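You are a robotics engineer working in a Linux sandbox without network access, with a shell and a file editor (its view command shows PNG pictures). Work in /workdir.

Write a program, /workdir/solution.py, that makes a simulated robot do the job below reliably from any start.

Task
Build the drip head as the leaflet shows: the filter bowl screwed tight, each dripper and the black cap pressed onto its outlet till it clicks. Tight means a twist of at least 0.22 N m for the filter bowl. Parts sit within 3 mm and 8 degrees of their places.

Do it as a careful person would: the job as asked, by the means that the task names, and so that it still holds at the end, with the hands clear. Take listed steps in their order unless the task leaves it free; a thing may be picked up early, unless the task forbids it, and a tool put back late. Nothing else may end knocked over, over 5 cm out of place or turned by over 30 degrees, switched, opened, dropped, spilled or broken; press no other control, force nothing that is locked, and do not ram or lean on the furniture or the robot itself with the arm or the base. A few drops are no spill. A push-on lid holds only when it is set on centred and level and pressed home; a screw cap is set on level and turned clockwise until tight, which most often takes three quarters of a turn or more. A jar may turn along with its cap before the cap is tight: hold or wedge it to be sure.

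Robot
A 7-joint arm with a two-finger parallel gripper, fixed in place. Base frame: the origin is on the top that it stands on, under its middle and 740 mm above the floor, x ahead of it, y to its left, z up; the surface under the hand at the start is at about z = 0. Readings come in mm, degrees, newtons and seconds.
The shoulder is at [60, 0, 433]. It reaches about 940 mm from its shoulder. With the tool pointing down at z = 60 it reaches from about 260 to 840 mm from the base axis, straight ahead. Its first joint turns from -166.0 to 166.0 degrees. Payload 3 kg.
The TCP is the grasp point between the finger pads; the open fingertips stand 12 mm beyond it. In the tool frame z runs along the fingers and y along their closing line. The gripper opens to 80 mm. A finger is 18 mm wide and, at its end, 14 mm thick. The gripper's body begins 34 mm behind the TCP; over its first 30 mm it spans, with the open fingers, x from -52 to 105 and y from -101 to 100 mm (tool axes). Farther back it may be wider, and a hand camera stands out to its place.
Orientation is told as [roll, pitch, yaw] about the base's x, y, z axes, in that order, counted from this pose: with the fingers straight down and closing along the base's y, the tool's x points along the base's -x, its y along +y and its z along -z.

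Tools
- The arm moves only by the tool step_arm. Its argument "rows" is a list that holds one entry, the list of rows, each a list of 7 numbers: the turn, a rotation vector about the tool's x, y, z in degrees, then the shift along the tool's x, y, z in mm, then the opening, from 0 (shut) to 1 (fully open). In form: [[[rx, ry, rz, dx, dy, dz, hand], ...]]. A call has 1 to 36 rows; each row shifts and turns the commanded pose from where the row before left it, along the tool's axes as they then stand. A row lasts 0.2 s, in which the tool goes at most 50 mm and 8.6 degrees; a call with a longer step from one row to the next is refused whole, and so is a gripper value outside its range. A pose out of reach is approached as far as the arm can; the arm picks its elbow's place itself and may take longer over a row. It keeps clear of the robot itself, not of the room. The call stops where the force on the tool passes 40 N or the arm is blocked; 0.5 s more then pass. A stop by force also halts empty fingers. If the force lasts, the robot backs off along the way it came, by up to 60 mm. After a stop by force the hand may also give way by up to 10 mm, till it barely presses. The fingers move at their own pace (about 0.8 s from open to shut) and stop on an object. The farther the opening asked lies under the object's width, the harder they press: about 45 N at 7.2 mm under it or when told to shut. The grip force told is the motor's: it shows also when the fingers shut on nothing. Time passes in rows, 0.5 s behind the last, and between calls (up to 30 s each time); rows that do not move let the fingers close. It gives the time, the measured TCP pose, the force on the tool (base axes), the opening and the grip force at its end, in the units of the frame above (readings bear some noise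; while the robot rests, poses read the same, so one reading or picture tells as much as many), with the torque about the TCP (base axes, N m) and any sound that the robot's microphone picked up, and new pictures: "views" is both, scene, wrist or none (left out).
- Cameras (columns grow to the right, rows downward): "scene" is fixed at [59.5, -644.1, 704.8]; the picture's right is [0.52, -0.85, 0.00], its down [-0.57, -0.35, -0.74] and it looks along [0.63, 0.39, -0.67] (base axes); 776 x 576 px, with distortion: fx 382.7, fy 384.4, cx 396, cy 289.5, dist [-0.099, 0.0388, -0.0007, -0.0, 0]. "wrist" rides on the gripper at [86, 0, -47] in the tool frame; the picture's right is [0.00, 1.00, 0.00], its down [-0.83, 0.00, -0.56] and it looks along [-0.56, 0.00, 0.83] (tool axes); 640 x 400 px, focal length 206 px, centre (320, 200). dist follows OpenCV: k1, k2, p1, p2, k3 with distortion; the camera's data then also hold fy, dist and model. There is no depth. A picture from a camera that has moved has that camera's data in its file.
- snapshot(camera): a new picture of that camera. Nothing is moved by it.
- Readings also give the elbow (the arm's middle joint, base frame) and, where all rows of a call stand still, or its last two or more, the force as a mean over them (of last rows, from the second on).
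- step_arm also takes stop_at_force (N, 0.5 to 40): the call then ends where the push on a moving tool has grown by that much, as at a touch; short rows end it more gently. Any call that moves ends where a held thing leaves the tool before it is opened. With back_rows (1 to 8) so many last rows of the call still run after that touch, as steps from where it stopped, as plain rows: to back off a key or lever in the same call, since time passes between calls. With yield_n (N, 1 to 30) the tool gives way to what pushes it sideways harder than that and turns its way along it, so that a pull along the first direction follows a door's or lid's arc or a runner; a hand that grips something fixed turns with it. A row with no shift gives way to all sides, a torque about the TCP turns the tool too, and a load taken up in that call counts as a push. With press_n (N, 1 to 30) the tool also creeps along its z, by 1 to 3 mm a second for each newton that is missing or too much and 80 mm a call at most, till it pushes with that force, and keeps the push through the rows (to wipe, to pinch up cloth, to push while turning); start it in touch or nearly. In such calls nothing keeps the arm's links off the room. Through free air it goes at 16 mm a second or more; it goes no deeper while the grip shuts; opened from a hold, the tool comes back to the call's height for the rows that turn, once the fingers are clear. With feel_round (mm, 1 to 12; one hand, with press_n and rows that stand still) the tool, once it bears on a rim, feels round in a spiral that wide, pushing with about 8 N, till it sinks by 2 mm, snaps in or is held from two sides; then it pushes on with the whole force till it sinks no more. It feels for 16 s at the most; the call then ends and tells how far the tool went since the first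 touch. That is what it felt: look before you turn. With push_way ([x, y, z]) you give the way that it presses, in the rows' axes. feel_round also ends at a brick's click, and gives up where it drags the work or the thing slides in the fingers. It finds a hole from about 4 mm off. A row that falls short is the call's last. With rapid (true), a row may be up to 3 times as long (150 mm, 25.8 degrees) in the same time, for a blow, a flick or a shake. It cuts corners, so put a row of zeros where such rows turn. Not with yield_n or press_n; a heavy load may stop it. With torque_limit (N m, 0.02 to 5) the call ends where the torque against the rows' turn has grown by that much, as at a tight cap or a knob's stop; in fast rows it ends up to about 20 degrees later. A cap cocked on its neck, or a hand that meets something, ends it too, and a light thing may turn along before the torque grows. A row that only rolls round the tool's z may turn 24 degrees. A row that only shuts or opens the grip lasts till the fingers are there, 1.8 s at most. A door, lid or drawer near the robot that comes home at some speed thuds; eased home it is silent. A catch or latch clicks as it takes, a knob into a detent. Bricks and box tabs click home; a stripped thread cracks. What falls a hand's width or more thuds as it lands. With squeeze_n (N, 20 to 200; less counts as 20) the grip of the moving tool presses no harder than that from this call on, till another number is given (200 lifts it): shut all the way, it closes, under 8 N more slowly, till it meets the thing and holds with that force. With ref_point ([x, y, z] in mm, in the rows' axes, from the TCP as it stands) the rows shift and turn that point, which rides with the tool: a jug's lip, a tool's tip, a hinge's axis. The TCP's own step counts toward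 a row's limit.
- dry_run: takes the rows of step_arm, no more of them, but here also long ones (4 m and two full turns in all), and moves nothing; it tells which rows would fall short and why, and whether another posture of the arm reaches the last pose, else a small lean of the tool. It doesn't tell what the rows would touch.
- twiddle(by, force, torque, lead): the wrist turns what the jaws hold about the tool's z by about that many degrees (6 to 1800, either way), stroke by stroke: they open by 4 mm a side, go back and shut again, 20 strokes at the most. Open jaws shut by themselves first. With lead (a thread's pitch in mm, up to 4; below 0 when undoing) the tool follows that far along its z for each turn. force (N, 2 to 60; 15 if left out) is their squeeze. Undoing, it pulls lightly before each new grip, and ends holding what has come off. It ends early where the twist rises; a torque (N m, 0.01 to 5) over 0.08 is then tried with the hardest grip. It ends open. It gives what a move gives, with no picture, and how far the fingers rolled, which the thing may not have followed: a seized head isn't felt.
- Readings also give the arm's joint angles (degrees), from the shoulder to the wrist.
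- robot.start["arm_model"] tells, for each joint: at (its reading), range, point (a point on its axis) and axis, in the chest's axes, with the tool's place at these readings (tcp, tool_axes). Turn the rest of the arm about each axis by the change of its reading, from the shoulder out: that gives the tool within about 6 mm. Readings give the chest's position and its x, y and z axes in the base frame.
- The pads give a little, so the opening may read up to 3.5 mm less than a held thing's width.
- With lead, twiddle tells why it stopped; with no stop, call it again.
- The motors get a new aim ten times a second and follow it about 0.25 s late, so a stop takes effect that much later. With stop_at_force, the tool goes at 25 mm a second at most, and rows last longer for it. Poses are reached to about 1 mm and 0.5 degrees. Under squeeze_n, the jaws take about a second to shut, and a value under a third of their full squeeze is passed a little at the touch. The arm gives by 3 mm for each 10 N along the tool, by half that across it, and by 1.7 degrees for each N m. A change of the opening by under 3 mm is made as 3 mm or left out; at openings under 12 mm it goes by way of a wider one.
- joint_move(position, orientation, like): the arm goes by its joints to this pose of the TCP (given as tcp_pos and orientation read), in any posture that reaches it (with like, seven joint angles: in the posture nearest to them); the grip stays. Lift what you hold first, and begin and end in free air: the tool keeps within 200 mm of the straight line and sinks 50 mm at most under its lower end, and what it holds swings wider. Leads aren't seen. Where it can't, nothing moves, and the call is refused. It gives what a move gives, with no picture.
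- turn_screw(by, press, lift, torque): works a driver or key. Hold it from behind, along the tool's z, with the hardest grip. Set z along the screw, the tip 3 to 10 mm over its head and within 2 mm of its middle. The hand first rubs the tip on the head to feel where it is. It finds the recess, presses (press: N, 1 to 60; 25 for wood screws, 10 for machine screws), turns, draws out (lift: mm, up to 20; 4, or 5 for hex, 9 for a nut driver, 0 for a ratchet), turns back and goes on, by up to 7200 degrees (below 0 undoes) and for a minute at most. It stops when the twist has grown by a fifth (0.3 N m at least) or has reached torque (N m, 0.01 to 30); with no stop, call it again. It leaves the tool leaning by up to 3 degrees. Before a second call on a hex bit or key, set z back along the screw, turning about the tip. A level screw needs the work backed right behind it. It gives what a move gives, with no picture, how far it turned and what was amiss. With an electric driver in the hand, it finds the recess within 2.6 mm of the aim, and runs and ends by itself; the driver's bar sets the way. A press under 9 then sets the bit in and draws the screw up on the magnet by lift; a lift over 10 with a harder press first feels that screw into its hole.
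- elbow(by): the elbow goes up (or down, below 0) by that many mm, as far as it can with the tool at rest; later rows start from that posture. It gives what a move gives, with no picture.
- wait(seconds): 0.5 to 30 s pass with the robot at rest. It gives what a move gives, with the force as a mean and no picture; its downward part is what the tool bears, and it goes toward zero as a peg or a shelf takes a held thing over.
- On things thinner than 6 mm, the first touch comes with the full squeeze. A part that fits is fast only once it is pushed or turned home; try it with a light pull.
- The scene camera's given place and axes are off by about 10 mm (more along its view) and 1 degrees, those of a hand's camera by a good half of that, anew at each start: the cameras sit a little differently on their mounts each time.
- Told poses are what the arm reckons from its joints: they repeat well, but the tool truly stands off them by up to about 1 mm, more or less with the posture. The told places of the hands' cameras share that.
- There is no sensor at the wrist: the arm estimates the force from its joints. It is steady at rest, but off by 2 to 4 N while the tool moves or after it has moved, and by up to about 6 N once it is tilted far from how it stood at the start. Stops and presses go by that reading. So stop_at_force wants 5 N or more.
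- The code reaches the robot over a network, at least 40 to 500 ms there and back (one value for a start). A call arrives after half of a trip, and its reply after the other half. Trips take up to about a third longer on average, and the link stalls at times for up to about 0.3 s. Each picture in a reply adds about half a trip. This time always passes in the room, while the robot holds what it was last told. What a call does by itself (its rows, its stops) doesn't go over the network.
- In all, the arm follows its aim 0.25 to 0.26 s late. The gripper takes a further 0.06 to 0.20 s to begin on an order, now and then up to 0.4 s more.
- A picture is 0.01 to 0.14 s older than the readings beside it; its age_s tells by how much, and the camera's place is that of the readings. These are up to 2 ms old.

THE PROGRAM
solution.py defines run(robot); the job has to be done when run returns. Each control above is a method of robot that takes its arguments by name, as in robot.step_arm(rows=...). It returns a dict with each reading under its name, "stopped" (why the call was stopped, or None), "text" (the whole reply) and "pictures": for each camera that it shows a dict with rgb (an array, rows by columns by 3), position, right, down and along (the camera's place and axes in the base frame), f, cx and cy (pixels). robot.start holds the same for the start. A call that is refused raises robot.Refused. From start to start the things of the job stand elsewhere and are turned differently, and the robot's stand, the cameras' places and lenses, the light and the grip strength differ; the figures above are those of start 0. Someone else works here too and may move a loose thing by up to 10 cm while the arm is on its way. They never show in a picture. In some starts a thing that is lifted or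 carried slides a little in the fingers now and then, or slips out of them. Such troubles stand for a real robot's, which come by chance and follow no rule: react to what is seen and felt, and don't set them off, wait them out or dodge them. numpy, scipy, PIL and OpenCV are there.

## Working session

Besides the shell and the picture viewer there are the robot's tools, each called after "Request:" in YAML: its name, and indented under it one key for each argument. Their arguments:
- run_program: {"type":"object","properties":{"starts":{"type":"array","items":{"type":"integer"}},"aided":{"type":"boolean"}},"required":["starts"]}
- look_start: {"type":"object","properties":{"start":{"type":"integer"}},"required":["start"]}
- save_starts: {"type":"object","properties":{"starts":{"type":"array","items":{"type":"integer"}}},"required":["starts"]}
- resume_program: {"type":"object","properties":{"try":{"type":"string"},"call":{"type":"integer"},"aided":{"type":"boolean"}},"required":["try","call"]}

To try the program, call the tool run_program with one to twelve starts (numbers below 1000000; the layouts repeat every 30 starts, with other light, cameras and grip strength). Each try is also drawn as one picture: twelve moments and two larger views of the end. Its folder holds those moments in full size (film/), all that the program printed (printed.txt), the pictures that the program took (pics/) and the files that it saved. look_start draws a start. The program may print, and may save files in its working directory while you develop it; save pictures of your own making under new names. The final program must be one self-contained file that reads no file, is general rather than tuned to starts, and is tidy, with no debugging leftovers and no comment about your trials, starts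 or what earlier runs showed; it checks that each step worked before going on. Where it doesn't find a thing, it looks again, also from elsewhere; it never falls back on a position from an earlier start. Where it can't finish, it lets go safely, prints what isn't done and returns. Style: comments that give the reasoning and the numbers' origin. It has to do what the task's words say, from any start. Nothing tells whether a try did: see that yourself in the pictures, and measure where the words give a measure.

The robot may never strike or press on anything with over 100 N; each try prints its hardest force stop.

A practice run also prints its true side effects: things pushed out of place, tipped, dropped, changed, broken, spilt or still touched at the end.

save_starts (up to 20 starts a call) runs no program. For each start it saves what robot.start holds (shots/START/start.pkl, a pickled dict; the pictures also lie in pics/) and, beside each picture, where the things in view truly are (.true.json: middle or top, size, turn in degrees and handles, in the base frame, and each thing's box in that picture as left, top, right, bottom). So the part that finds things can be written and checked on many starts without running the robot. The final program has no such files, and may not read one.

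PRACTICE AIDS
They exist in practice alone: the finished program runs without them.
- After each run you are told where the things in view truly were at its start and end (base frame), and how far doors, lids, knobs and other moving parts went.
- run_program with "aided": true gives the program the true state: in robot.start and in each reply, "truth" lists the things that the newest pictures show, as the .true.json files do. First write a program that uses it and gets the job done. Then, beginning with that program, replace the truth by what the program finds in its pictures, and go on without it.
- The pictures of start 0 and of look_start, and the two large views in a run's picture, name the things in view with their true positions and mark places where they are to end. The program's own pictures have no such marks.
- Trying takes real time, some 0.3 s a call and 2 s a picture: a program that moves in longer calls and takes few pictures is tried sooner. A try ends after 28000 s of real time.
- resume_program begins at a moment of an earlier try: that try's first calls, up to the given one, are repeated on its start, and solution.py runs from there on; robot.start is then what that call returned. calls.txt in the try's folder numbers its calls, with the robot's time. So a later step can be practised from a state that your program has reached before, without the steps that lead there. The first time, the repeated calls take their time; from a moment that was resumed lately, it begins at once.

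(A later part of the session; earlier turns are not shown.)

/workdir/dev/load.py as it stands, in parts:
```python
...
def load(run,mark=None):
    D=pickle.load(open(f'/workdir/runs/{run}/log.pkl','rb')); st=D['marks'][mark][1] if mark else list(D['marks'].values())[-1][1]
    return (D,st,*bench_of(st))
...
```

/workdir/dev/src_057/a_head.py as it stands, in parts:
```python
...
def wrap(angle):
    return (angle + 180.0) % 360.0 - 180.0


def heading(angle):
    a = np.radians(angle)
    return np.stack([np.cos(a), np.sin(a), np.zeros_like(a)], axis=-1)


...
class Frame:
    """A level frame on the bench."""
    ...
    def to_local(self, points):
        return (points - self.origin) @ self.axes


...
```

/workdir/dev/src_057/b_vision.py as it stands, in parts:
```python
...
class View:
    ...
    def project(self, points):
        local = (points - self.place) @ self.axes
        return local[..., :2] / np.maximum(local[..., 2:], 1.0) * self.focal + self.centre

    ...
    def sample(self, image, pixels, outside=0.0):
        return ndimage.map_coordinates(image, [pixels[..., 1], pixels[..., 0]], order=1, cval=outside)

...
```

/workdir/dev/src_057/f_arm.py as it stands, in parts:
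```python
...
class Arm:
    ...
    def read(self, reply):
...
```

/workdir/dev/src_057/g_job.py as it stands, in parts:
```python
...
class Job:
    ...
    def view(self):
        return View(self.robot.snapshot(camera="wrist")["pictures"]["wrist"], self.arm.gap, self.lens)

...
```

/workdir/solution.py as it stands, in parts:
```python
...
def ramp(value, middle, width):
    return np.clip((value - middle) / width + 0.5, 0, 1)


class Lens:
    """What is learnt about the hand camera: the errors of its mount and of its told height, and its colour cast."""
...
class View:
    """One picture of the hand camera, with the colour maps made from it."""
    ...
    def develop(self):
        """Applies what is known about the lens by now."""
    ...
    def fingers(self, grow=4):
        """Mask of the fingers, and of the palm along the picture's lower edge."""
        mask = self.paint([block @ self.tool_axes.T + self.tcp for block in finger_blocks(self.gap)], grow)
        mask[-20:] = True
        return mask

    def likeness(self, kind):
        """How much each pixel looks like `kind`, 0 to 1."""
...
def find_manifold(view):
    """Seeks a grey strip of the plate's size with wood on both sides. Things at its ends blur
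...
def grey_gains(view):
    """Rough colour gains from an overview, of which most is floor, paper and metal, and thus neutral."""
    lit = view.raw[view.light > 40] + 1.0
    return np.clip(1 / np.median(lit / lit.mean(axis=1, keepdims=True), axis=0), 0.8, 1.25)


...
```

Request:
run_program:
  starts: [130,131,132,133,134,135,136,137,138,139,140,141]

```text
start 130: the program ran to its end; ended at 953 s after 612 calls; force stops 0; side effects: none; picture: runs/059_start130/film.png
truly, at the start (base frame, mm): filter screen middle [731.0, 145.0, 31.0], turned -144.0 degrees; rubber gasket middle [800.0, -46.0, 12.0], turned 92.0 degrees; filter bowl middle [513.0, -73.0, 27.0], turned -153.0 degrees; blue dripper middle [706.0, -34.0, 10.0], turned -51.0 degrees; red dripper middle [694.0, 305.0, 10.0], turned -64.0 degrees; blanking cap middle [745.0, 222.0, 10.0], turned -130.0 degrees; yellow dripper middle [657.0, 415.0, 10.0], turned 79.0 degrees; red dripper middle [692.0, 252.0, 10.0], turned 179.0 degrees; green dripper middle [833.0, 262.0, 10.0], turned -170.0 degrees; leaflet middle [450.0, 235.0, 133.0], turned 90.0 degrees
truly, at the end (base frame, mm): rubber gasket middle [609.0, 99.0, 38.0], turned 93.0 degrees; filter bowl middle [608.0, 98.0, 75.0], turned -32.0 degrees; blue dripper middle [607.0, 173.0, 51.0], turned 52.0 degrees; red dripper middle [606.0, 211.0, 51.0], turned -127.0 degrees; blanking cap middle [605.0, 249.0, 46.0], turned -129.0 degrees; yellow dripper middle [605.0, 287.0, 51.0], turned -127.0 degrees; red dripper middle [604.0, 325.0, 51.0], turned -62.0 degrees; green dripper middle [603.0, 363.0, 51.0], turned 110.0 degrees; leaflet middle [450.0, 235.0, 133.0], turned 90.0 degrees; long axle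 sleeve middle [721.0, 515.0, 19.0], turned 91.0 degrees; short collar middle [720.0, 580.0, 6.0], turned 91.0 degrees; nylon sheave middle [795.0, 531.0, 8.0], turned 91.0 degrees; short collar middle [719.0, 635.0, 6.0], turned 91.0 degrees; nylon sheave middle [794.0, 621.0, 8.0], turned 91.0 degrees; leaflet middle [393.0, 729.0, 133.0], turned 91.0 degrees; cap nut middle [797.0, 716.0, 11.0], turned 91.0 degrees
T: the red part has moved
T: a move ended early: the held thing left the tool
DONE
calls 612 clock 953.4 cpu 50

start 131: the program ran to its end; ended at 924 s after 593 calls; force stops 0; side effects: none; picture: runs/059_start131/film.png
truly, at the start (base frame, mm): filter screen middle [536.0, 386.0, 31.0], turned -178.0 degrees; rubber gasket middle [646.0, 444.0, 12.0], turned 133.0 degrees; filter bowl middle [443.0, 557.0, 27.0], turned 84.0 degrees; blue dripper middle [263.0, 683.0, 10.0], turned 4.0 degrees; red dripper middle [245.0, 741.0, 10.0], turned 83.0 degrees; blanking cap middle [312.0, 744.0, 10.0], turned 162.0 degrees; yellow dripper middle [385.0, 687.0, 10.0], turned -55.0 degrees; red dripper middle [365.0, 624.0, 10.0], turned 37.0 degrees; green dripper middle [461.0, 434.0, 10.0], turned 3.0 degrees; leaflet middle [200.0, 356.0, 133.0], turned 130.0 degrees
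truly, at the end (base frame, mm): rubber gasket middle [408.0, 419.0, 38.0], turned 127.0 degrees; filter bowl middle [409.0, 419.0, 75.0], turned -34.0 degrees; blue dripper middle [357.0, 473.0, 51.0], turned 8.0 degrees; red dripper middle [253.0, 584.0, 51.0], turned -66.0 degrees; blanking cap middle [305.0, 528.0, 46.0], turned 160.0 degrees; yellow dripper middle [279.0, 556.0, 51.0], turned -34.0 degrees; red dripper middle [331.0, 501.0, 51.0], turned -72.0 degrees; green dripper middle [227.0, 611.0, 51.0], turned -33.0 degrees; long axle sleeve middle [211.0, 803.0, 19.0], turned 133.0 degrees; leaflet middle [200.0, 356.0, 133.0], turned 130.0 degrees; short collar middle [166.0, 850.0, 6.0], turned 133.0 degrees; nylon sheave middle [255.0, 865.0, 8.0], turned 133.0 degrees; short collar middle [129.0, 890.0, 6.0], turned 133.0 degrees; nylon sheave middle [193.0, 931.0, 8.0], turned 133.0 degrees; leaflet middle [-176.0, 740.0, 133.0], turned 133.0 degrees; cap nut middle [132.0, 1003.0, 11.0], turned 133.0 degrees
T: a move ended early: the held thing left the tool
T: the red part has moved
T: a move ended early: the held thing left the tool
T: a move ended early: the held thing left the tool
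DONE
calls 593 clock 923.6 cpu 49

start 132: the program ran to its end; ended at 954 s after 600 calls; force stops 0; side effects: none; picture: runs/059_start132/film.png
truly, at the start (base frame, mm): filter screen middle [620.0, 33.0, 31.0], turned 140.0 degrees; rubber gasket middle [748.0, -118.0, 12.0], turned 78.0 degrees; filter bowl middle [717.0, -24.0, 27.0], turned 73.0 degrees; blue dripper middle [671.0, 124.0, 10.0], turned 94.0 degrees; red dripper middle [640.0, -129.0, 10.0], turned 174.0 degrees; blanking cap middle [676.0, 172.0, 10.0], turned 32.0 degrees; yellow dripper middle [720.0, 66.0, 10.0], turned -9.0 degrees; red dripper middle [747.0, 387.0, 10.0], turned 15.0 degrees; green dripper middle [575.0, -120.0, 10.0], turned -130.0 degrees; leaflet middle [356.0, 58.0, 133.0], turned 84.0 degrees
truly, at the end (base frame, mm): rubber gasket middle [565.0, 32.0, 38.0], turned 75.0 degrees; filter bowl middle [565.0, 32.0, 75.0], turned -98.0 degrees; blue dripper middle [570.0, 107.0, 51.0], turned 87.0 degrees; red dripper middle [572.0, 145.0, 51.0], turned 65.0 degrees; blanking cap middle [574.0, 182.0, 46.0], turned 18.0 degrees; yellow dripper middle [576.0, 220.0, 51.0], turned -83.0 degrees; red dripper middle [578.0, 258.0, 51.0], turned 7.0 degrees; green dripper middle [581.0, 296.0, 51.0], turned -105.0 degrees; long axle sleeve middle [709.0, 439.0, 19.0], turned 87.0 degrees; short collar middle [713.0, 504.0, 6.0], turned 87.0 degrees; nylon sheave middle [785.0, 450.0, 8.0], turned 87.0 degrees; leaflet middle [356.0, 58.0, 133.0], turned 84.0 degrees; short collar middle [716.0, 559.0, 6.0], turned 87.0 degrees; nylon sheave middle [790.0, 539.0, 8.0], turned 87.0 degrees; leaflet middle [399.0, 678.0, 133.0], turned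 87.0 degrees; cap nut middle [801.0, 634.0, 11.0], turned 87.0 degrees
T: a move ended early: the held thing left the tool
T: a move ended early: the held thing left the tool
T: a move ended early: the held thing left the tool
DONE
calls 600 clock 954.3 cpu 49

start 133: the program ran to its end; ended at 1111 s after 614 calls; force stops 0; side effects: none; picture: runs/059_start133/film.png
truly, at the start (base frame, mm): filter screen middle [597.0, 418.0, 31.0], turned -85.0 degrees; rubber gasket middle [592.0, 514.0, 12.0], turned 137.0 degrees; filter bowl middle [508.0, 447.0, 27.0], turned 42.0 degrees; blue dripper middle [396.0, 585.0, 10.0], turned -76.0 degrees; red dripper middle [436.0, 673.0, 10.0], turned -117.0 degrees; blanking cap middle [170.0, 562.0, 10.0], turned 79.0 degrees; yellow dripper middle [322.0, 634.0, 10.0], turned 56.0 degrees; red dripper middle [282.0, 780.0, 10.0], turned -176.0 degrees; green dripper middle [553.0, 593.0, 10.0], turned 120.0 degrees; leaflet middle [129.0, 384.0, 133.0], turned 128.0 degrees
truly, at the end (base frame, mm): rubber gasket middle [356.0, 475.0, 38.0], turned 150.0 degrees; filter bowl middle [356.0, 475.0, 75.0], turned 147.0 degrees; blue dripper middle [301.0, 526.0, 51.0], turned -89.0 degrees; red dripper middle [274.0, 552.0, 51.0], turned -68.0 degrees; blanking cap middle [246.0, 578.0, 46.0], turned 35.0 degrees; yellow dripper middle [218.0, 604.0, 51.0], turned 10.0 degrees; red dripper middle [191.0, 630.0, 51.0], turned -66.0 degrees; green dripper middle [163.0, 656.0, 51.0], turned 80.0 degrees; long axle sleeve middle [136.0, 847.0, 19.0], turned 137.0 degrees; leaflet middle [129.0, 384.0, 133.0], turned 128.0 degrees; nylon sheave middle [177.0, 911.0, 8.0], turned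 137.0 degrees
T: the blue part has moved
DONE
calls 614 clock 1110.5 cpu 50

start 134: the program ran to its end; ended at 881 s after 584 calls; force stops 0; side effects: none; picture: runs/059_start134/film.png
truly, at the start (base frame, mm): filter screen middle [719.0, -21.0, 31.0], turned -67.0 degrees; rubber gasket middle [777.0, -93.0, 12.0], turned 91.0 degrees; filter bowl middle [652.0, 273.0, 27.0], turned -124.0 degrees; blue dripper middle [575.0, 419.0, 10.0], turned -133.0 degrees; red dripper middle [827.0, 18.0, 10.0], turned 150.0 degrees; blanking cap middle [633.0, 177.0, 10.0], turned 1.0 degrees; yellow dripper middle [640.0, 58.0, 10.0], turned 63.0 degrees; red dripper middle [660.0, 108.0, 10.0], turned 129.0 degrees; green dripper middle [678.0, -161.0, 10.0], turned 61.0 degrees; leaflet middle [366.0, 116.0, 133.0], turned 80.0 degrees; long axle sleeve middle [694.0, 462.0, 19.0], turned 91.0 degrees; leaflet middle [365.0, 675.0, 133.0], turned 91.0 degrees; short collar middle [692.0, 527.0, 6.0], turned 91.0 degrees
truly, at the end (base frame, mm): rubber gasket middle [585.0, 45.0, 38.0], turned 97.0 degrees; filter bowl middle [584.0, 45.0, 75.0], turned -93.0 degrees; blue dripper middle [582.0, 120.0, 51.0], turned -45.0 degrees; red dripper middle [578.0, 272.0, 51.0], turned 90.0 degrees; blanking cap middle [580.0, 196.0, 46.0], turned -43.0 degrees; yellow dripper middle [579.0, 234.0, 51.0], turned -66.0 degrees; red dripper middle [581.0, 158.0, 51.0], turned -49.0 degrees; green dripper middle [578.0, 310.0, 51.0], turned -123.0 degrees; long axle sleeve middle [694.0, 462.0, 19.0], turned 91.0 degrees; leaflet middle [366.0, 116.0, 133.0], turned 80.0 degrees; short collar middle [692.0, 527.0, 6.0], turned 91.0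 degrees; nylon sheave middle [769.0, 479.0, 8.0], turned 91.0 degrees; short collar middle [691.0, 582.0, 6.0], turned 91.0 degrees; nylon sheave middle [766.0, 569.0, 8.0], turned 91.0 degrees; leaflet middle [365.0, 675.0, 133.0], turned 91.0 degrees
T: a move ended early: the held thing left the tool
DONE
calls 584 clock 880.6 cpu 44

start 135: the program ran to its end; ended at 35 s after 23 calls; force stops 0; side effects: none; picture: runs/059_start135/film.png
truly, at the start (base frame, mm): filter screen middle [718.0, 295.0, 31.0], turned 79.0 degrees; rubber gasket middle [735.0, 10.0, 12.0], turned 93.0 degrees; filter bowl middle [639.0, -33.0, 27.0], turned -179.0 degrees; blue dripper middle [732.0, 425.0, 10.0], turned 10.0 degrees; red dripper middle [683.0, 389.0, 10.0], turned 14.0 degrees; blanking cap middle [759.0, 221.0, 10.0], turned 153.0 degrees; yellow dripper middle [674.0, 257.0, 10.0], turned -98.0 degrees; red dripper middle [617.0, 227.0, 10.0], turned 7.0 degrees; green dripper middle [599.0, 463.0, 10.0], turned 34.0 degrees; leaflet middle [395.0, 169.0, 133.0], turned 93.0 degrees; leaflet middle [298.0, 767.0, 133.0], turned 93.0 degrees; ignition lead boot middle [116.0, 271.0, 7.0], turned 93.0 degrees; long axle sleeve middle [633.0, 565.0, 19.0], turned 93.0 degrees; ignition lead boot middle [119.0, 211.0, 7.0], turned 93.0 degrees; short collar middle [630.0, 630.0, 6.0], turned 93.0 degrees
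truly, at the end (base frame, mm): filter screen middle [718.0, 295.0, 31.0], turned 79.0 degrees; rubber gasket middle [735.0, 10.0, 12.0], turned 93.0 degrees; filter bowl middle [639.0, -33.0, 27.0], turned -179.0 degrees; blue dripper middle [732.0, 425.0, 10.0], turned 10.0 degrees; red dripper middle [683.0, 389.0, 10.0], turned 14.0 degrees; blanking cap middle [759.0, 221.0, 10.0], turned 153.0 degrees; yellow dripper middle [674.0, 257.0, 10.0], turned -98.0 degrees; red dripper middle [617.0, 227.0, 10.0], turned 7.0 degrees; green dripper middle [599.0, 463.0, 10.0], turned 34.0 degrees; leaflet middle [395.0, 169.0, 133.0], turned 93.0 degrees
FAIL a move ended early: None
calls 23 clock 35.2 cpu 1

start 136: the program ran to its end; ended at 807 s after 540 calls; force stops 0; side effects: none; picture: runs/059_start136/film.png
truly, at the start (base frame, mm): filter screen middle [852.0, 84.0, 31.0], turned -17.0 degrees; rubber gasket middle [824.0, -128.0, 12.0], turned 85.0 degrees; filter bowl middle [739.0, -105.0, 27.0], turned -29.0 degrees; blue dripper middle [760.0, 331.0, 10.0], turned -118.0 degrees; red dripper middle [742.0, -188.0, 10.0], turned 43.0 degrees; blanking cap middle [761.0, 36.0, 10.0], turned 139.0 degrees; yellow dripper middle [663.0, -112.0, 10.0], turned 175.0 degrees; red dripper middle [774.0, 207.0, 10.0], turned -180.0 degrees; green dripper middle [850.0, 188.0, 10.0], turned 58.0 degrees; leaflet middle [510.0, 148.0, 133.0], turned 85.0 degrees
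truly, at the end (base frame, mm): filter bowl middle [648.0, 34.0, 75.0], turned -104.0 degrees; red dripper middle [669.0, 260.0, 51.0], turned -88.0 degrees; blanking cap middle [662.0, 184.0, 46.0], turned 134.0 degrees; yellow dripper middle [665.0, 222.0, 51.0], turned -130.0 degrees; red dripper middle [658.0, 147.0, 51.0], turned -41.0 degrees; green dripper middle [672.0, 298.0, 51.0], turned -71.0 degrees; leaflet middle [510.0, 148.0, 133.0], turned 85.0 degrees; long axle sleeve middle [806.0, 436.0, 19.0], turned 85.0 degrees; short collar middle [811.0, 501.0, 6.0], turned 85.0 degrees; nylon sheave middle [882.0, 444.0, 8.0], turned 85.0 degrees; short collar middle [817.0, 556.0, 6.0], turned 85.0 degrees; nylon sheave middle [890.0, 534.0, 8.0], turned 85.0 degrees; leaflet middle [503.0, 685.0, 133.0], turned 85.0 degrees; cap nut middle [904.0, 628.0, 11.0], turned 85.0 degrees; cap nut middle [847.0, 663.0, 11.0], turned 85.0 degrees
DONE
calls 540 clock 807.4 cpu 39

start 137: the program ran to its end; ended at 850 s after 509 calls; force stops 0; side effects: none; picture: runs/059_start137/film.png
truly, at the start (base frame, mm): filter screen middle [692.0, 220.0, 31.0], turned 92.0 degrees; rubber gasket middle [760.0, -65.0, 12.0], turned 93.0 degrees; filter bowl middle [693.0, 47.0, 27.0], turned -44.0 degrees; blue dripper middle [657.0, 329.0, 10.0], turned -159.0 degrees; red dripper middle [600.0, -84.0, 10.0], turned 7.0 degrees; blanking cap middle [634.0, 257.0, 10.0], turned 167.0 degrees; yellow dripper middle [599.0, -14.0, 10.0], turned -4.0 degrees; red dripper middle [625.0, 131.0, 10.0], turned -179.0 degrees; green dripper middle [763.0, 288.0, 10.0], turned 24.0 degrees; leaflet middle [400.0, 75.0, 133.0], turned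 94.0 degrees
truly, at the end (base frame, mm): rubber gasket middle [565.0, 71.0, 38.0], turned 96.0 degrees; filter bowl middle [564.0, 71.0, 75.0], turned -84.0 degrees; blue dripper middle [560.0, 146.0, 51.0], turned 111.0 degrees; red dripper middle [553.0, 298.0, 51.0], turned 27.0 degrees; blanking cap middle [557.0, 222.0, 46.0], turned -161.0 degrees; yellow dripper middle [555.0, 260.0, 51.0], turned -88.0 degrees; red dripper middle [558.0, 184.0, 51.0], turned -117.0 degrees; green dripper middle [551.0, 336.0, 51.0], turned -55.0 degrees; long axle sleeve middle [664.0, 491.0, 19.0], turned 93.0 degrees; short collar middle [661.0, 556.0, 6.0], turned 93.0 degrees; nylon sheave middle [738.0, 510.0, 8.0], turned 93.0 degrees; leaflet middle [400.0, 75.0, 133.0], turned 94.0 degrees; short collar middle [658.0, 611.0, 6.0], turned 93.0 degrees; nylon sheave middle [734.0, 600.0, 8.0], turned 93.0 degrees
DONE
calls 509 clock 849.8 cpu 39

start 138: the program ran to its end; ended at 899 s after 519 calls; force stops 0; side effects: none; picture: runs/059_start138/film.png
truly, at the start (base frame, mm): filter screen middle [541.0, -75.0, 31.0], turned -130.0 degrees; rubber gasket middle [735.0, -72.0, 12.0], turned 89.0 degrees; filter bowl middle [681.0, 38.0, 27.0], turned -52.0 degrees; blue dripper middle [676.0, 168.0, 10.0], turned 70.0 degrees; red dripper middle [657.0, -100.0, 10.0], turned -56.0 degrees; blanking cap middle [694.0, 360.0, 10.0], turned 59.0 degrees; yellow dripper middle [586.0, 356.0, 10.0], turned 30.0 degrees; red dripper middle [754.0, 252.0, 10.0], turned -112.0 degrees; green dripper middle [751.0, 369.0, 10.0], turned -113.0 degrees; leaflet middle [340.0, 256.0, 133.0], turned 84.0 degrees
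truly, at the end (base frame, mm): rubber gasket middle [540.0, 74.0, 38.0], turned 81.0 degrees; filter bowl middle [540.0, 73.0, 75.0], turned -62.0 degrees; blue dripper middle [538.0, 148.0, 51.0], turned 84.0 degrees; red dripper middle [534.0, 300.0, 51.0], turned -58.0 degrees; blanking cap middle [536.0, 224.0, 46.0], turned 61.0 degrees; yellow dripper middle [535.0, 262.0, 51.0], turned 111.0 degrees; red dripper middle [537.0, 186.0, 51.0], turned -88.0 degrees; green dripper middle [533.0, 338.0, 51.0], turned -68.0 degrees; leaflet middle [340.0, 256.0, 133.0], turned 84.0 degrees; long axle sleeve middle [649.0, 491.0, 19.0], turned 92.0 degrees; short collar middle [647.0, 556.0, 6.0], turned 92.0 degrees; nylon sheave middle [723.0, 508.0, 8.0], turned 92.0 degrees; nylon sheave middle [721.0, 598.0, 8.0], turned 92.0 degrees; leaflet middle [319.0, 703.0, 133.0], turned 92.0 degrees; cap nut middle [663.0, 722.0, 11.0], turned 92.0 degrees
DONE
calls 519 clock 898.6 cpu 38

start 139: the program ran to its end; ended at 1003 s after 702 calls; force stops 0; side effects: none; picture: runs/059_start139/film.png
truly, at the start (base frame, mm): filter screen middle [612.0, -114.0, 31.0], turned -103.0 degrees; rubber gasket middle [808.0, -151.0, 12.0], turned 86.0 degrees; filter bowl middle [788.0, 25.0, 27.0], turned -41.0 degrees; blue dripper middle [679.0, 132.0, 10.0], turned -16.0 degrees; red dripper middle [583.0, 381.0, 10.0], turned 178.0 degrees; blanking cap middle [696.0, -7.0, 10.0], turned 141.0 degrees; yellow dripper middle [725.0, 282.0, 10.0], turned -16.0 degrees; red dripper middle [704.0, 78.0, 10.0], turned 53.0 degrees; green dripper middle [751.0, 143.0, 10.0], turned 103.0 degrees; leaflet middle [420.0, 86.0, 133.0],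 turned 73.0 degrees
truly, at the end (base frame, mm): rubber gasket middle [629.0, 7.0, 38.0], turned 82.0 degrees; filter bowl middle [628.0, 7.0, 75.0], turned 122.0 degrees; blue dripper middle [633.0, 82.0, 51.0], turned -75.0 degrees; red dripper middle [644.0, 233.0, 51.0], turned -71.0 degrees; blanking cap middle [639.0, 157.0, 46.0], turned -176.0 degrees; yellow dripper middle [641.0, 195.0, 51.0], turned -115.0 degrees; red dripper middle [636.0, 120.0, 51.0], turned -93.0 degrees; green dripper middle [647.0, 271.0, 51.0], turned 150.0 degrees; long axle sleeve middle [777.0, 413.0, 19.0], turned 86.0 degrees; short collar middle [781.0, 477.0, 6.0], turned 86.0 degrees; leaflet middle [420.0, 86.0, 133.0], turned 73.0 degrees; nylon sheave middle [853.0, 422.0, 8.0], turned 86.0 degrees; short collar middle [785.0, 532.0, 6.0], turned 86.0 degrees; nylon sheave middle [859.0, 512.0, 8.0], turned 86.0 degrees; leaflet middle [469.0, 654.0, 133.0], turned 86.0 degrees; cap nut middle [870.0, 606.0, 11.0], turned 86.0 degrees
T: a move ended early: the held thing left the tool
T: a move ended early: the held thing left the tool
DONE
calls 702 clock 1003.3 cpu 48

start 140: the program ran to its end; ended at 814 s after 513 calls; force stops 0; side effects: none; picture: runs/059_start140/film.png
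truly, at the start (base frame, mm): filter screen middle [340.0, 442.0, 31.0], turned -99.0 degrees; rubber gasket middle [494.0, 467.0, 12.0], turned 131.0 degrees; filter bowl middle [329.0, 560.0, 27.0], turned 87.0 degrees; blue dripper middle [172.0, 608.0, 10.0], turned -167.0 degrees; red dripper middle [456.0, 396.0, 10.0], turned 65.0 degrees; blanking cap middle [396.0, 656.0, 10.0], turned -152.0 degrees; yellow dripper middle [-18.0, 730.0, 10.0], turned -120.0 degrees; red dripper middle [61.0, 714.0, 10.0], turned 157.0 degrees; green dripper middle [182.0, 700.0, 10.0], turned 7.0 degrees; leaflet middle [99.0, 355.0, 133.0], turned 144.0 degrees
truly, at the end (base frame, mm): filter bowl middle [262.0, 437.0, 75.0], turned -17.0 degrees; blue dripper middle [210.0, 491.0, 51.0], turned 34.0 degrees; red dripper middle [104.0, 600.0, 51.0], turned 117.0 degrees; blanking cap middle [157.0, 546.0, 46.0], turned -152.0 degrees; yellow dripper middle [131.0, 573.0, 51.0], turned 129.0 degrees; red dripper middle [183.0, 518.0, 51.0], turned 146.0 degrees; green dripper middle [78.0, 628.0, 51.0], turned 0.0 degrees; long axle sleeve middle [60.0, 819.0, 19.0], turned 134.0 degrees; leaflet middle [99.0, 355.0, 133.0], turned 144.0 degrees; short collar middle [14.0, 866.0, 6.0], turned 134.0 degrees; nylon sheave middle [103.0, 882.0, 8.0], turned 134.0 degrees; short collar middle [-24.0, 905.0, 6.0], turned 134.0 degrees; nylon sheave middle [40.0, 946.0, 8.0], turned 134.0 degrees; leaflet middle [-326.0, 752.0, 133.0], turned 134.0 degrees; cap nut middle [-22.0, 1018.0, 11.0], turned 134.0 degrees; cap nut middle [-86.0, 998.0, 11.0], turned 134.0 degrees
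DONE
calls 513 clock 813.5 cpu 39

start 141: the program ran to its end; ended at 788 s after 532 calls; force stops 0; side effects: none; picture: runs/059_start141/film.png
truly, at the start (base frame, mm): filter screen middle [559.0, -141.0, 31.0], turned -163.0 degrees; rubber gasket middle [741.0, -104.0, 12.0], turned 89.0 degrees; filter bowl middle [556.0, -49.0, 27.0], turned 174.0 degrees; blue dripper middle [669.0, -61.0, 10.0], turned 86.0 degrees; red dripper middle [640.0, 396.0, 10.0], turned 179.0 degrees; blanking cap middle [607.0, 36.0, 10.0], turned 23.0 degrees; yellow dripper middle [710.0, 136.0, 10.0], turned -62.0 degrees; red dripper middle [798.0, 92.0, 10.0], turned 16.0 degrees; green dripper middle [739.0, 36.0, 10.0], turned 116.0 degrees; leaflet middle [331.0, 81.0, 133.0], turned 81.0 degrees
truly, at the end (base frame, mm): rubber gasket middle [553.0, 43.0, 38.0], turned 95.0 degrees; filter bowl middle [554.0, 44.0, 75.0], turned -76.0 degrees; blue dripper middle [555.0, 119.0, 51.0], turned -141.0 degrees; red dripper middle [557.0, 271.0, 51.0], turned 87.0 degrees; blanking cap middle [556.0, 195.0, 46.0], turned 81.0 degrees; yellow dripper middle [557.0, 233.0, 51.0], turned -41.0 degrees; red dripper middle [555.0, 157.0, 51.0], turned -61.0 degrees; green dripper middle [558.0, 309.0, 51.0], turned 23.0 degrees; long axle sleeve middle [680.0, 457.0, 19.0], turned 89.0 degrees; short collar middle [681.0, 522.0, 6.0], turned 89.0 degrees; nylon sheave middle [755.0, 471.0, 8.0], turned 89.0 degrees; leaflet middle [331.0, 81.0, 133.0], turned 81.0 degrees; short collar middle [682.0, 577.0, 6.0], turned 89.0 degrees; nylon sheave middle [756.0, 561.0, 8.0], turned 89.0 degrees; leaflet middle [360.0, 682.0, 133.0],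 turned 89.0 degrees; cap nut middle [763.0, 656.0, 11.0], turned 89.0 degrees
T: a move ended early: the held thing left the tool
DONE
calls 532 clock 787.5 cpu 40
```

```bash
cd /workdir; cut -c1-330 runs/059_start135/log.txt | sed -E 's/ T \[[^]]*\]//' | tail -22; grep -h REFUSED runs/05[1689]*/log.txt | cut -c1-220 | head; grep -l REFUSED runs/05[1689]*/log.txt | wc -l
```

```text
#2 joint_move   t5.5 [458.7, 384.6, 450.2] [-6.1, -4.0, 104.3] F [-0.7, 1.5, 0.5] gap 79.9 0.1 q [50, -4, -6, 122, 0, 54, -60] 
#3 joint_move   t9.1 [571.5, 330.3, 449.9] [-0.1, 15.0, -150.0] F [-0.1, -1.0, 0.3] gap 79.9 0.0 q [43, 2, -10, 117, 0, 45, -177] 
#4 snap 0
#5 joint_move   t10.9 [615.4, 164.8, 450.2] [-0.8, 14.5, -164.8] F [-0.1, 0.9, -2.0] gap 79.9 0.1 q [34, -2, -17, 123, 0, 45, -178] 
#6 joint_move   t12.7 [660.1, -0.9, 450.3] [-0.2, 14.8, -179.8] F [-0.3, 0.0, 0.5] gap 79.9 0.0 q [24, 1, -24, 119, 1, 45, -181] 
#7 snap 1
#8 joint_move   t14.9 [578.0, 141.7, 449.5] [-3.5, 13.3, -166.4] F [0.0, -1.7, -1.6] gap 79.9 0.0 q [31, -9, -16, 130, 1, 46, -180] 
#9 joint_move   t16.0 [495.4, 285.1, 450.3] [-2.8, 13.0, -149.5] F [-0.1, -0.6, 0.0] gap 79.9 0.0 q [44, -12, -10, 133, 0, 46, -178] 
#10 joint_move   t17.1 [412.5, 428.7, 450.1] [-0.2, 13.1, -133.0] F [0.9, -0.8, 0.0] gap 79.9 0.2 q [51, -6, -1, 126, -1, 46, -176] 
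#11 joint_move   t18.3 [330.2, 571.3, 450.0] [0.3, 15.0, -120.1] F [2.5, -1.0, -1.4] gap 79.9 0.0 q [58, 6, 8, 112, -3, 47, -173] 
#12 snap 2
#13 joint_move   t20.8 [379.0, 391.1, 449.8] [4.0, 13.1, -131.7] F [-0.9, 0.4, -1.5] gap 79.9 0.0 q [40, -15, 11, 136, -3, 46, -175] 
#14 joint_move   t22.3 [426.9, 210.6, 450.3] [7.7, 14.3, -150.3] F [0.1, -0.1, 0.3] gap 79.9 0.2 q [18, -31, 14, 150, -1, 46, -178] 
#15 joint_move   t23.7 [475.4, 30.1, 450.2] [7.3, 14.7, -174.3] F [-1.5, 1.3, 1.4] gap 79.9 0.0 q [-3, -32, 9, 151, -3, 46, -178] 
#16 joint_move   t25.9 [523.4, -148.9, 450.0] [4.5, 13.0, 164.4] F [1.4, -1.3, -0.1] gap 79.9 0.0 q [-26, -18, 9, 139, -2, 46, -180] 
#17 joint_move   t27.3 [571.4, -329.4, 450.2] [0.0, 15.0, 149.9] F [-0.4, 0.5, -0.6] gap 79.9 0.0 q [-42, 2, 9, 117, 0, 45, -183] 
#18 snap 3
#19 joint_move   t30.0 [476.5, -164.3, 450.1] [1.1, 13.7, 160.0] F [1.5, 0.7, 0.2] gap 79.9 0.0 q [-21, -25, 0, 146, -1, 46, -180] 
#20 joint_move   t31.7 [381.0, 1.0, 450.2] [0.6, 22.9, -179.5] F [1.3, -2.0, -1.9] gap 79.9 0.0 q [2, -59, -1, 170, -3, 46, -178] 
REFUSED it found no way there; nothing moved [283. 163. 450.] [   6.   34. -142.] [  35.  -84.    6.  183.   -0.   47. -179.]
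#22 step_arm 12  t34.2 [318.2, 106.9, 451.5] [2.9, 30.5, -155.9] F [1.6, -2.4, -2.7] gap 79.9 0.0 q [74, -99, -39, 174, -63, 84, -135] out of reach, approached as far as the arm can: row 7 (row 7: joint 2, 4 at its end (1 is at the shoulder); short by 10.0 mm and 2.0 degrees)
#23 step_arm 2  t35.2 [318.0, 106.8, 452.6] [2.9, 30.5, -155.9] F [1.0, -2.2, -2.4] gap 79.9 0.1 q [73, -98, -38, 174, -62, 83, -136] 
REFUSED it found no way there; nothing moved [283. 163. 450.] [   6.   34. -142.] [  35.  -84.    6.  183.   -0.   47. -179.]
1
```

```bash
cd /workdir; cat dev/load.py | head -30; ls dev shots | xargs | cut -c1-1500; cat > /tmp/t.py <<'EOF'
import sys,pickle,cv2,numpy as np
sys.path.insert(0,'/workdir')
from solution import *
D=pickle.load(open('/workdir/runs/059_start135/log.pkl','rb'))
ims=[]
for i in (0,1):
    lens=Lens(); v=View(D['log'][i]['pic'],80,lens); lens.gains=grey_gains(v); v.develop()
    m,a=find_manifold(v); print(lens.gains.round(3),m and (m.origin.round(),round(m.yaw)),a)
    grey = ramp(-v.warmth / (v.value + 6), -0.08, 0.1) * (v.saturation < 0.35) * ~v.fingers(15)
    ims.append(np.hstack([v.raw[...,::-1],np.uint8(255*np.dstack([grey,v.likeness('wood'),0*grey]))]))
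cv2.imwrite('/workdir/dev/a.png',np.vstack(ims))
EOF
python3 /tmp/t.py
```

```text
exec(open('/workdir/dev/common.py').read())
exec(open('/workdir/dev/dbg.py').read().split('class Spy')[0]); exec('def fmt'+open('/workdir/dev/dbg.py').read().split('def fmt')[1])
def bench_of(st):
    b=Bench(Frame(*st['manifold']),[Frame(*l) for l in st['leaflets']]); b.loose=[Part(*p) for p in st['loose']]; b.fitted=[Part(*p) for p in st['fitted']]
    b.outline=st['outline']; b.tally=np.int16(st.get('tally',np.zeros((2,len(b.LEVELS),*b.cells.shape[:2])))); b.cells=st['cells'].astype(float) if 'tally' in st else b.cells; b.carve([]); b.rails=[Solid(*r) for r in st['rails']]
    lens=Lens(); lens.level=st.get('level',0.); lens.mount=st['mount']; lens.gains=st['gains']
    return b,lens
def load(run,mark=None):
    D=pickle.load(open(f'/workdir/runs/{run}/log.pkl','rb')); st=D['marks'][mark][1] if mark else list(D['marks'].values())[-1][1]
    return (D,st,*bench_of(st))
def plot(b,poses=(),gap=40,s=1.3):
    m=b.manifold; im=np.full((int(640*s),int(1000*s),3),255,np.uint8)
    def px(P): L=m.to_local(np.atleast_2d(P)); return np.int32(np.c_[(L[:,0]+300)*s,(330-L[:,1])*s])
    cv2.polylines(im,[px(np.c_[b.outline[:,0],np.zeros(len(b.outline))])],True,(0,150,200))
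    for S,c in ((b.fixtures(),(90,90,90)),(b.sheets(),(200,200,200)),(b.clutter,(255,0,255)),(b.rails,(0,150,200))):
        for x in S: cv2.polylines(im,[cv2.convexHull(px(x.corners()))],True,c)
    for x in b.clutter: cv2.putText(im,f'{2*x.half[2]:.0f}',tuple(px(x.middle)[0]),0,.35,(255,0,255))
    C=dict(red=(0,0,255),blue=(255,0,0),green=(0,180,0),yellow=(0,220,220),black=(0,0,0),bowl=(150,150,0),gasket=(0,100,255),screen=(120,120,120))
    for p in b.loose:
        for r in p.rims(): cv2.fillConvexPoly(im,cv2.convexHull(px(r)),C[p.kind])
    cv2.line(im,tuple(px(m.origin)[0]),tuple(px(SHOULDER)[0]),(0,200,0))
    for q in poses:
        for sp in np.vstack([finger_spheres(gap),HAND[:33]]): cv2.circle(im,tuple(px(tool_axes(q)@sp[:3]+q[:3])[0]),int(sp[3]*s)+1,(255,150,0))
    return im
dev: P6.pkl a.png b.png base.py blk.pkl blk2.pkl build.py col.py common.py crop.py dbg.py drop.py dur.py e1.py e10.py e2.py e3.py e4.py e5.py e6.py e7.py e8.py e9.py ed.py final.py final_a.py fit0.pkl fit1.pkl fitdims.py full.py kin.py layouts.txt lg.py lint.py load.py m_scene0.jpg m_scene1.jpg m_scene2.jpg m_scene3.jpg m_scene4.jpg m_wrist0.jpg m_wrist1.jpg m_wrist2.jpg m_wrist3.jpg m_wrist4.jpg mont.py notes.md odd.sh pics.py res.py rolls.py run_final.py s1.txt s2.txt set.py sim.py simall.sh slips.py solution_050.py solution_056.py solution_057.py src_042 src_045 src_047 src_050 src_056 src_057 st.py state.py strokes.py t1.py t10.py t11.py t12.py t13.py t14.py t15.py t16.py t17.py t18.py t19.py t2.py t20.py t21.py t22.py t23.py t24.py t25.py t26.py t27.py t28.py t29.py t29.sh t3.py t30.py t31.py t32.py t33.py t34.py t35.py t36.py t37.py t38.py t39.py t4.py t40.py t41.py t42.py t5.py t50.py t51.py t52.py t53.py t54.py t55.py t56.py t6.py t7.py t8.py t9.py tab.py tops.pkl tr.py up.py watch.py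 x1.py shots: 0 1 10 11 12 13 14 15 16 17 18 19 2 20 21 22 23 24 25 26 27 28 29 3 4 5 6 7 8 9
[0.944 0.988 1.072] None 0
[0.947 0.993 1.066] None 0
```

View /workdir/dev/a.png

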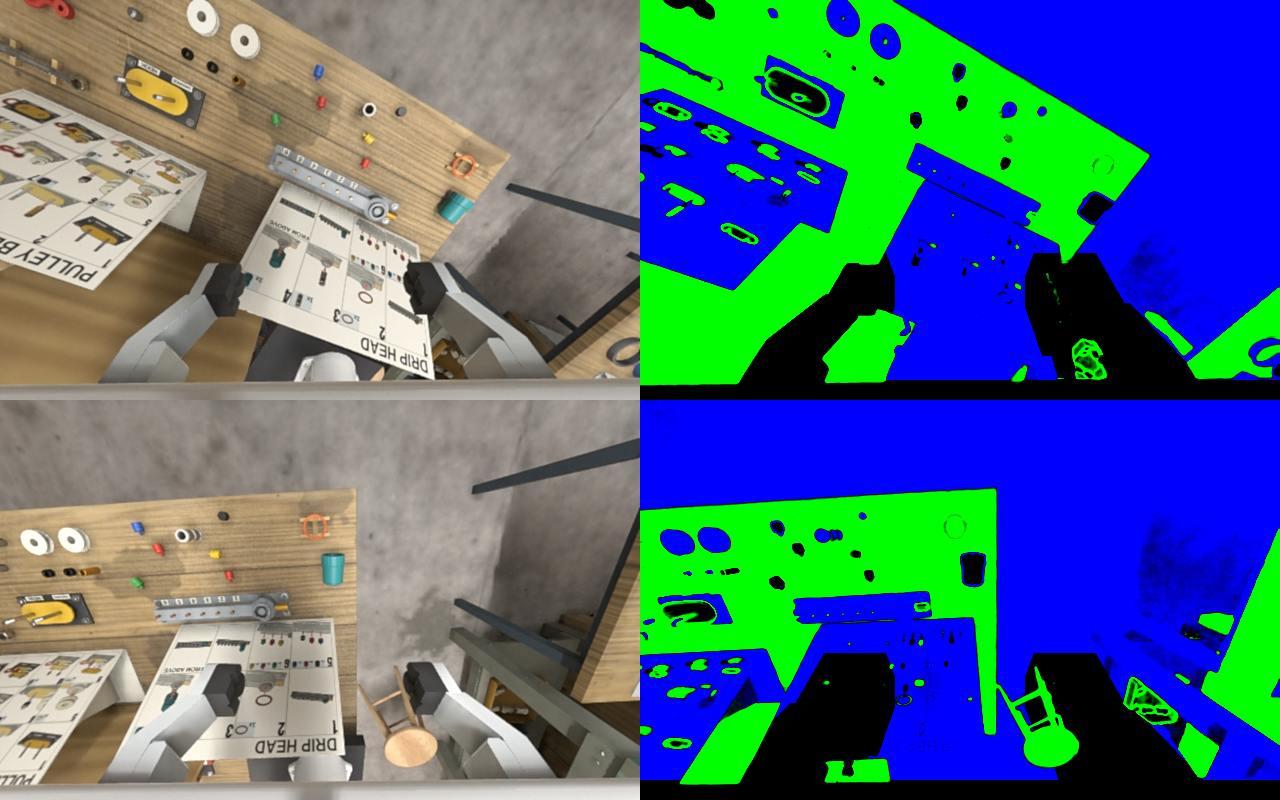

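```bash
cd /workdir; cat > dev/t60.py <<'EOF'
"""collects the first four overview pictures of all runs, with the manifold's place"""
import sys,pickle,glob,json,cv2,numpy as np,os
out={}
for d in sorted(glob.glob('/workdir/runs/0[45]*_start*')):
    n=int(d.split('/')[-1][:3])
    if n<40: continue
    fs=sorted(glob.glob(d+'/pics/*_wrist.json'))[1:5]
    pics=[]
    for f in fs:
        j=json.load(open(f)); j['file']=f[:-4]+'png'; pics.append(j)
    if not pics or np.linalg.norm(np.array(pics[0]['position'])-[633,366,518])>5: continue
    s=int(d.split('start')[1])
    out[s]=(d.split('/')[-1],pics)
pickle.dump(out,open('/workdir/dev/first_views.pkl','wb')); print(len(out),sorted(out))
EOF
python3 dev/t60.py; cat > dev/t61.py <<'EOF'
exec(open('/workdir/dev/common.py').read())
import pickle
V=pickle.load(open('/workdir/dev/first_views.pkl','rb'))
def scores(view):
    cell, cells = 4.0, 280
    steps = (np.arange(cells) - cells / 2) * cell
    across, along = np.meshgrid(steps, steps)
    wood = view.likeness("wood")
    grey = ramp(-view.warmth / (view.value + 6), -0.08, 0.1) * (view.saturation < 0.35) * ~view.fingers(15)
    maps = [view.sample(image, view.project(np.dstack([along + view.place[0], across + view.place[1], 0 * along + 12]))) for image in (grey, wood)]
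    b=0
    for angle in np.arange(0.0, 180.0, 2.0):
        turn = cv2.getRotationMatrix2D((cells / 2, cells / 2), -angle, 1.0)
        strip, bench = (cv2.warpAffine(np.float32(image), turn, (cells, cells)) for image in maps)
        strip, flank, end = cv2.blur(strip, (15, 89)), cv2.blur(bench, (3, 89)), cv2.blur(bench, (15, 3))
        b=max(b,(strip ** 2 * np.roll(flank, 12, axis=1) * np.roll(flank, -12, axis=1) * (1 + np.roll(end, 49, axis=0) + np.roll(end, -49, axis=0)) / 3).max())
    return b
R={}
for s,(run,pics) in V.items():
    p=dict(pics[0],rgb=cv2.imread(pics[0]['file'])[...,::-1]); lens=Lens(); v=View(p,80,lens); lens.gains=grey_gains(v); v.develop()
    R.setdefault(s%30,[]).append(round(float(scores(v)),2))
print(sorted(R.items()))
EOF
cat dev/common.py | head; python3 dev/t61.py
```

```text
134 [1, 2, 4, 5, 6, 7, 9, 10, 11, 12, 14, 16, 17, 19, 21, 22, 23, 24, 25, 26, 27, 28, 29, 30, 31, 32, 33, 34, 35, 36, 37, 38, 39, 40, 41, 42, 43, 44, 45, 46, 47, 48, 49, 50, 51, 52, 53, 54, 55, 57, 58, 59, 60, 61, 62, 63, 64, 65, 66, 67, 68, 69, 70, 71, 72, 73, 74, 75, 76, 77, 78, 79, 80, 81, 82, 83, 84, 85, 86, 87, 88, 89, 90, 91, 92, 93, 94, 95, 96, 97, 98, 99, 100, 101, 102, 103, 104, 105, 106, 107, 108, 109, 110, 111, 112, 113, 114, 115, 116, 117, 118, 119, 120, 121, 122, 123, 124, 125, 126, 127, 128, 129, 130, 131, 132, 133, 134, 135, 136, 137, 138, 139, 140, 141]
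import pickle,time,sys,glob,os
exec(''.join(open(f).read() for f in sorted(glob.glob('/workdir/src/*.py'))))
NAMES={'filter screen':'screen','rubber gasket':'gasket','filter bowl':'bowl','blanking cap':'black','blue dripper':'blue','red dripper':'red','green dripper':'green','yellow dripper':'yellow'}
def true_part(t):
    k=NAMES[t['name']]; c=np.array(t['centre'],float)
    if t['tilt']<10: ax=UP
    else: ax=lying_axis(k,t['yaw']+(0. if k=='bowl' else 180.))
    return Part(k,c-ax*SHAPES[k][-1][2]/2,ax)
def tile(v,p,size=300,like=True):
    px=v.project(np.vstack(p.rims())); c=(px.min(0)+px.max(0))/2; h=np.ptp(px,axis=0).max()*0.75+4; s=size/2/h
[(0, [0.85, 0.93, 0.75, 0.95]), (1, [0.66, 0.73, 0.67, 0.67, 0.7]), (2, [0.22, 0.1, 0.13, 0.1, 0.22]), (3, [0.82, 0.82, 0.82, 0.84]), (4, [0.88, 0.93, 0.88, 0.93, 0.91]), (5, [0.57, 0.56, 0.57, 0.58, 0.57]), (6, [0.68, 0.71, 0.71, 0.73, 0.56]), (7, [0.89, 0.89, 0.88, 0.94, 0.85]), (8, [0.88, 0.88, 0.84, 0.86]), (9, [0.83, 0.83, 0.83, 0.77, 0.82]), (10, [0.96, 0.94, 0.96, 0.9, 0.96]), (11, [0.79, 0.76, 0.79, 0.78, 0.79]), (12, [0.76, 0.79, 0.77, 0.75, 0.8]), (13, [0.58, 0.63, 0.58, 0.56]), (14, [0.68, 0.65, 0.58, 0.68, 0.69]), (15, [0.21, 0.22, 0.21, 0.16]), (16, [0.22, 0.12, 0.25, 0.47, 0.5]), (17, [0.88, 0.84, 0.86, 0.89, 0.87]), (18, [0.91, 0.92, 0.88, 0.91]), (19, [0.09, 0.25, 0.26, 0.38, 0.79]), (20, [0.31, 0.4, 0.31, 0.38]), (21, [0.67, 0.7, 0.69, 0.71, 0.61]), (22, [0.9, 0.88, 0.88, 0.88]), (23, [0.94, 0.89, 0.94, 0.94]), (24, [0.49, 0.55, 0.57, 0.52]), (25, [0.47, 0.49, 0.48, 0.48]), (26, [0.49, 0.24, 0.76]), (27, [0.92, 0.86, 0.9, 0.9]), (28, [0.78, 0.86, 0.88, 0.9]), (29, [0.8, 0.78, 0.83, 0.64])]
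```

```bash
cd /workdir; cat > dev/t62.py <<'EOF'
import pickle,glob
M={}
for d in sorted(glob.glob('/workdir/runs/05[1689]_start*'))[::-1]:
    s=int(d.split('start')[1])%30
    if s in M: continue
    D=pickle.load(open(d+'/log.pkl','rb'))
    if 'step0' in D['marks']: st=D['marks']['step0'][1]; M[s]=(st['manifold'],st['leaflets'])
pickle.dump(M,open('/workdir/dev/manifolds.pkl','wb')); print(len(M))
EOF
python3 dev/t62.py; cat > dev/t63.py <<'EOF'
exec(open('/workdir/dev/common.py').read())
V=pickle.load(open('/workdir/dev/first_views.pkl','rb')); M=pickle.load(open('/workdir/dev/manifolds.pkl','rb'))
def cands(view):
    cell, cells = 4.0, 280
    steps = (np.arange(cells) - cells / 2) * cell
    across, along = np.meshgrid(steps, steps)
    wood = view.likeness("wood")
    grey = ramp(-view.warmth / (view.value + 6), -0.08, 0.1) * (view.saturation < 0.35) * ~view.fingers(15)
    maps = [view.sample(image, view.project(np.dstack([along + view.place[0], across + view.place[1], 0 * along + 12]))) for image in (grey, wood)]
    out=[]
    for angle in np.arange(0.0, 180.0, 2.0):
        turn = cv2.getRotationMatrix2D((cells / 2, cells / 2), -angle, 1.0)
        strip, bench = (cv2.warpAffine(np.float32(image), turn, (cells, cells)) for image in maps)
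        strip, flank, end = cv2.blur(strip, (15, 89)), cv2.blur(bench, (3, 89)), cv2.blur(bench, (15, 3))
        score=strip**2
        for im,by,ax in ((flank,12,1),(flank,-12,1),(end,49,0),(end,-49,0)): score=score*(K+np.roll(im,by,ax))/(1+K)
        for r,c in np.argwhere((score==cv2.dilate(score,np.ones((41,41))))&(score>.01)):
            out.append((score[r,c],view.place * [1, 1, 0] + heading(angle) * steps[r] + heading(angle + 90) * steps[c],angle))
    return sorted(out,key=lambda x:-x[0])
K=float(sys.argv[1]); R={}
for s,(run,pics) in V.items():
    p=dict(pics[0],rgb=cv2.imread(pics[0]['file'])[...,::-1]); lens=Lens(); v=View(p,80,lens); lens.gains=grey_gains(v); v.develop()
    m=Frame(*M[s%30][0]); C=cands(v)
    ok=[abs(m.to_local(c[1])[0]-115)<50 and abs(m.to_local(c[1])[1])<25 and abs(wrap(2*(c[2]-m.yaw)))<12 for c in C]
    far=[abs(m.to_local(c[1])[0]-115)>100 or abs(m.to_local(c[1])[1])>40 for c in C]
    R.setdefault(s%30,[]).append((max([c[0] for c,o in zip(C,ok) if o],default=0),max([c[0] for c,o in zip(C,far) if o],default=0),ok[0]))
print(K,[(k,'%.2f/%.2f'%(min(x[0] for x in r),max(x[1] for x in r))+('' if all(x[2] for x in r) else '!')) for k,r in sorted(R.items())])
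EOF
export OMP_NUM_THREADS=1; python3 dev/t63.py 0.3 & python3 dev/t63.py 0.6; wait
```

```text
29Traceback (most recent call last):
  File "/workdir/dev/t63.py", line 23, in <module>
    m=Frame(*M[s%30][0]); C=cands(v)
             ~^^^^^^
KeyError: 22
Traceback (most recent call last):
  File "/workdir/dev/t63.py", line 23, in <module>
    m=Frame(*M[s%30][0]); C=cands(v)
             ~^^^^^^
KeyError: 22
```

```bash
cd /workdir; sed -i "s#05\[1689\]_start\*'))#05[1689]_start*')+glob.glob('/workdir/runs/04[0-6]_start[25]2'))#" dev/t62.py; python3 dev/t62.py; export OMP_NUM_THREADS=1; python3 dev/t63.py 0.3 & python3 dev/t63.py 0.6; wait
```

```text
30
0.3 [(0, '0.78/0.17'), (1, '0.51/0.18'), (2, '0.09/0.16!'), (3, '0.76/0.14'), (4, '0.89/0.15'), (5, '0.19/0.17!'), (6, '0.65/0.17'), (7, '0.82/0.19'), (8, '0.75/0.17'), (9, '0.81/0.16'), (10, '0.90/0.17'), (11, '0.78/0.14'), (12, '0.79/0.16'), (13, '0.22/0.14!'), (14, '0.66/0.16'), (15, '0.33/0.18'), (16, '0.21/0.23'), (17, '0.83/0.17'), (18, '0.90/0.19'), (19, '0.11/0.17!'), (20, '0.12/0.15!'), (21, '0.45/0.16'), (22, '0.89/0.18'), (23, '0.89/0.19'), (24, '0.58/0.18'), (25, '0.19/0.14!'), (26, '0.33/0.17'), (27, '0.88/0.18'), (28, '0.81/0.16'), (29, '0.51/0.13')]
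0.6 [(0, '0.81/0.24'), (1, '0.58/0.26'), (2, '0.16/0.24!'), (3, '0.80/0.20'), (4, '0.90/0.22'), (5, '0.32/0.20'), (6, '0.70/0.24'), (7, '0.84/0.28'), (8, '0.78/0.22'), (9, '0.84/0.24'), (10, '0.90/0.30'), (11, '0.79/0.18'), (12, '0.81/0.24'), (13, '0.32/0.18!'), (14, '0.72/0.23'), (15, '0.43/0.26'), (16, '0.30/0.34'), (17, '0.84/0.22'), (18, '0.91/0.24'), (19, '0.19/0.28!'), (20, '0.21/0.24!'), (21, '0.53/0.21'), (22, '0.90/0.25'), (23, '0.89/0.24'), (24, '0.64/0.27'), (25, '0.28/0.18!'), (26, '0.42/0.23'), (27, '0.88/0.23'), (28, '0.84/0.22'), (29, '0.57/0.19')]
```

```bash
cd /workdir; cat > /tmp/t.py <<'EOF'
exec(open('/workdir/dev/common.py').read())
V=pickle.load(open('/workdir/dev/first_views.pkl','rb'))
ims=[]
for s in (32,19,46,110):
    pics=V[s][1]; p=dict(pics[0],rgb=cv2.imread(pics[0]['file'])[...,::-1]); lens=Lens(); v=View(p,80,lens); lens.gains=grey_gains(v); v.develop()
    grey = ramp(-v.warmth / (v.value + 6), -0.08, 0.1) * (v.saturation < 0.35) * ~v.fingers(15)
    ims.append(np.hstack([v.raw[:300,:,::-1],np.uint8(255*np.dstack([grey,v.likeness('wood'),0*grey]))[:300]]))
cv2.imwrite('/workdir/dev/a.png',np.vstack(ims))
EOF
python3 /tmp/t.py
```

```text
(no output)
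```

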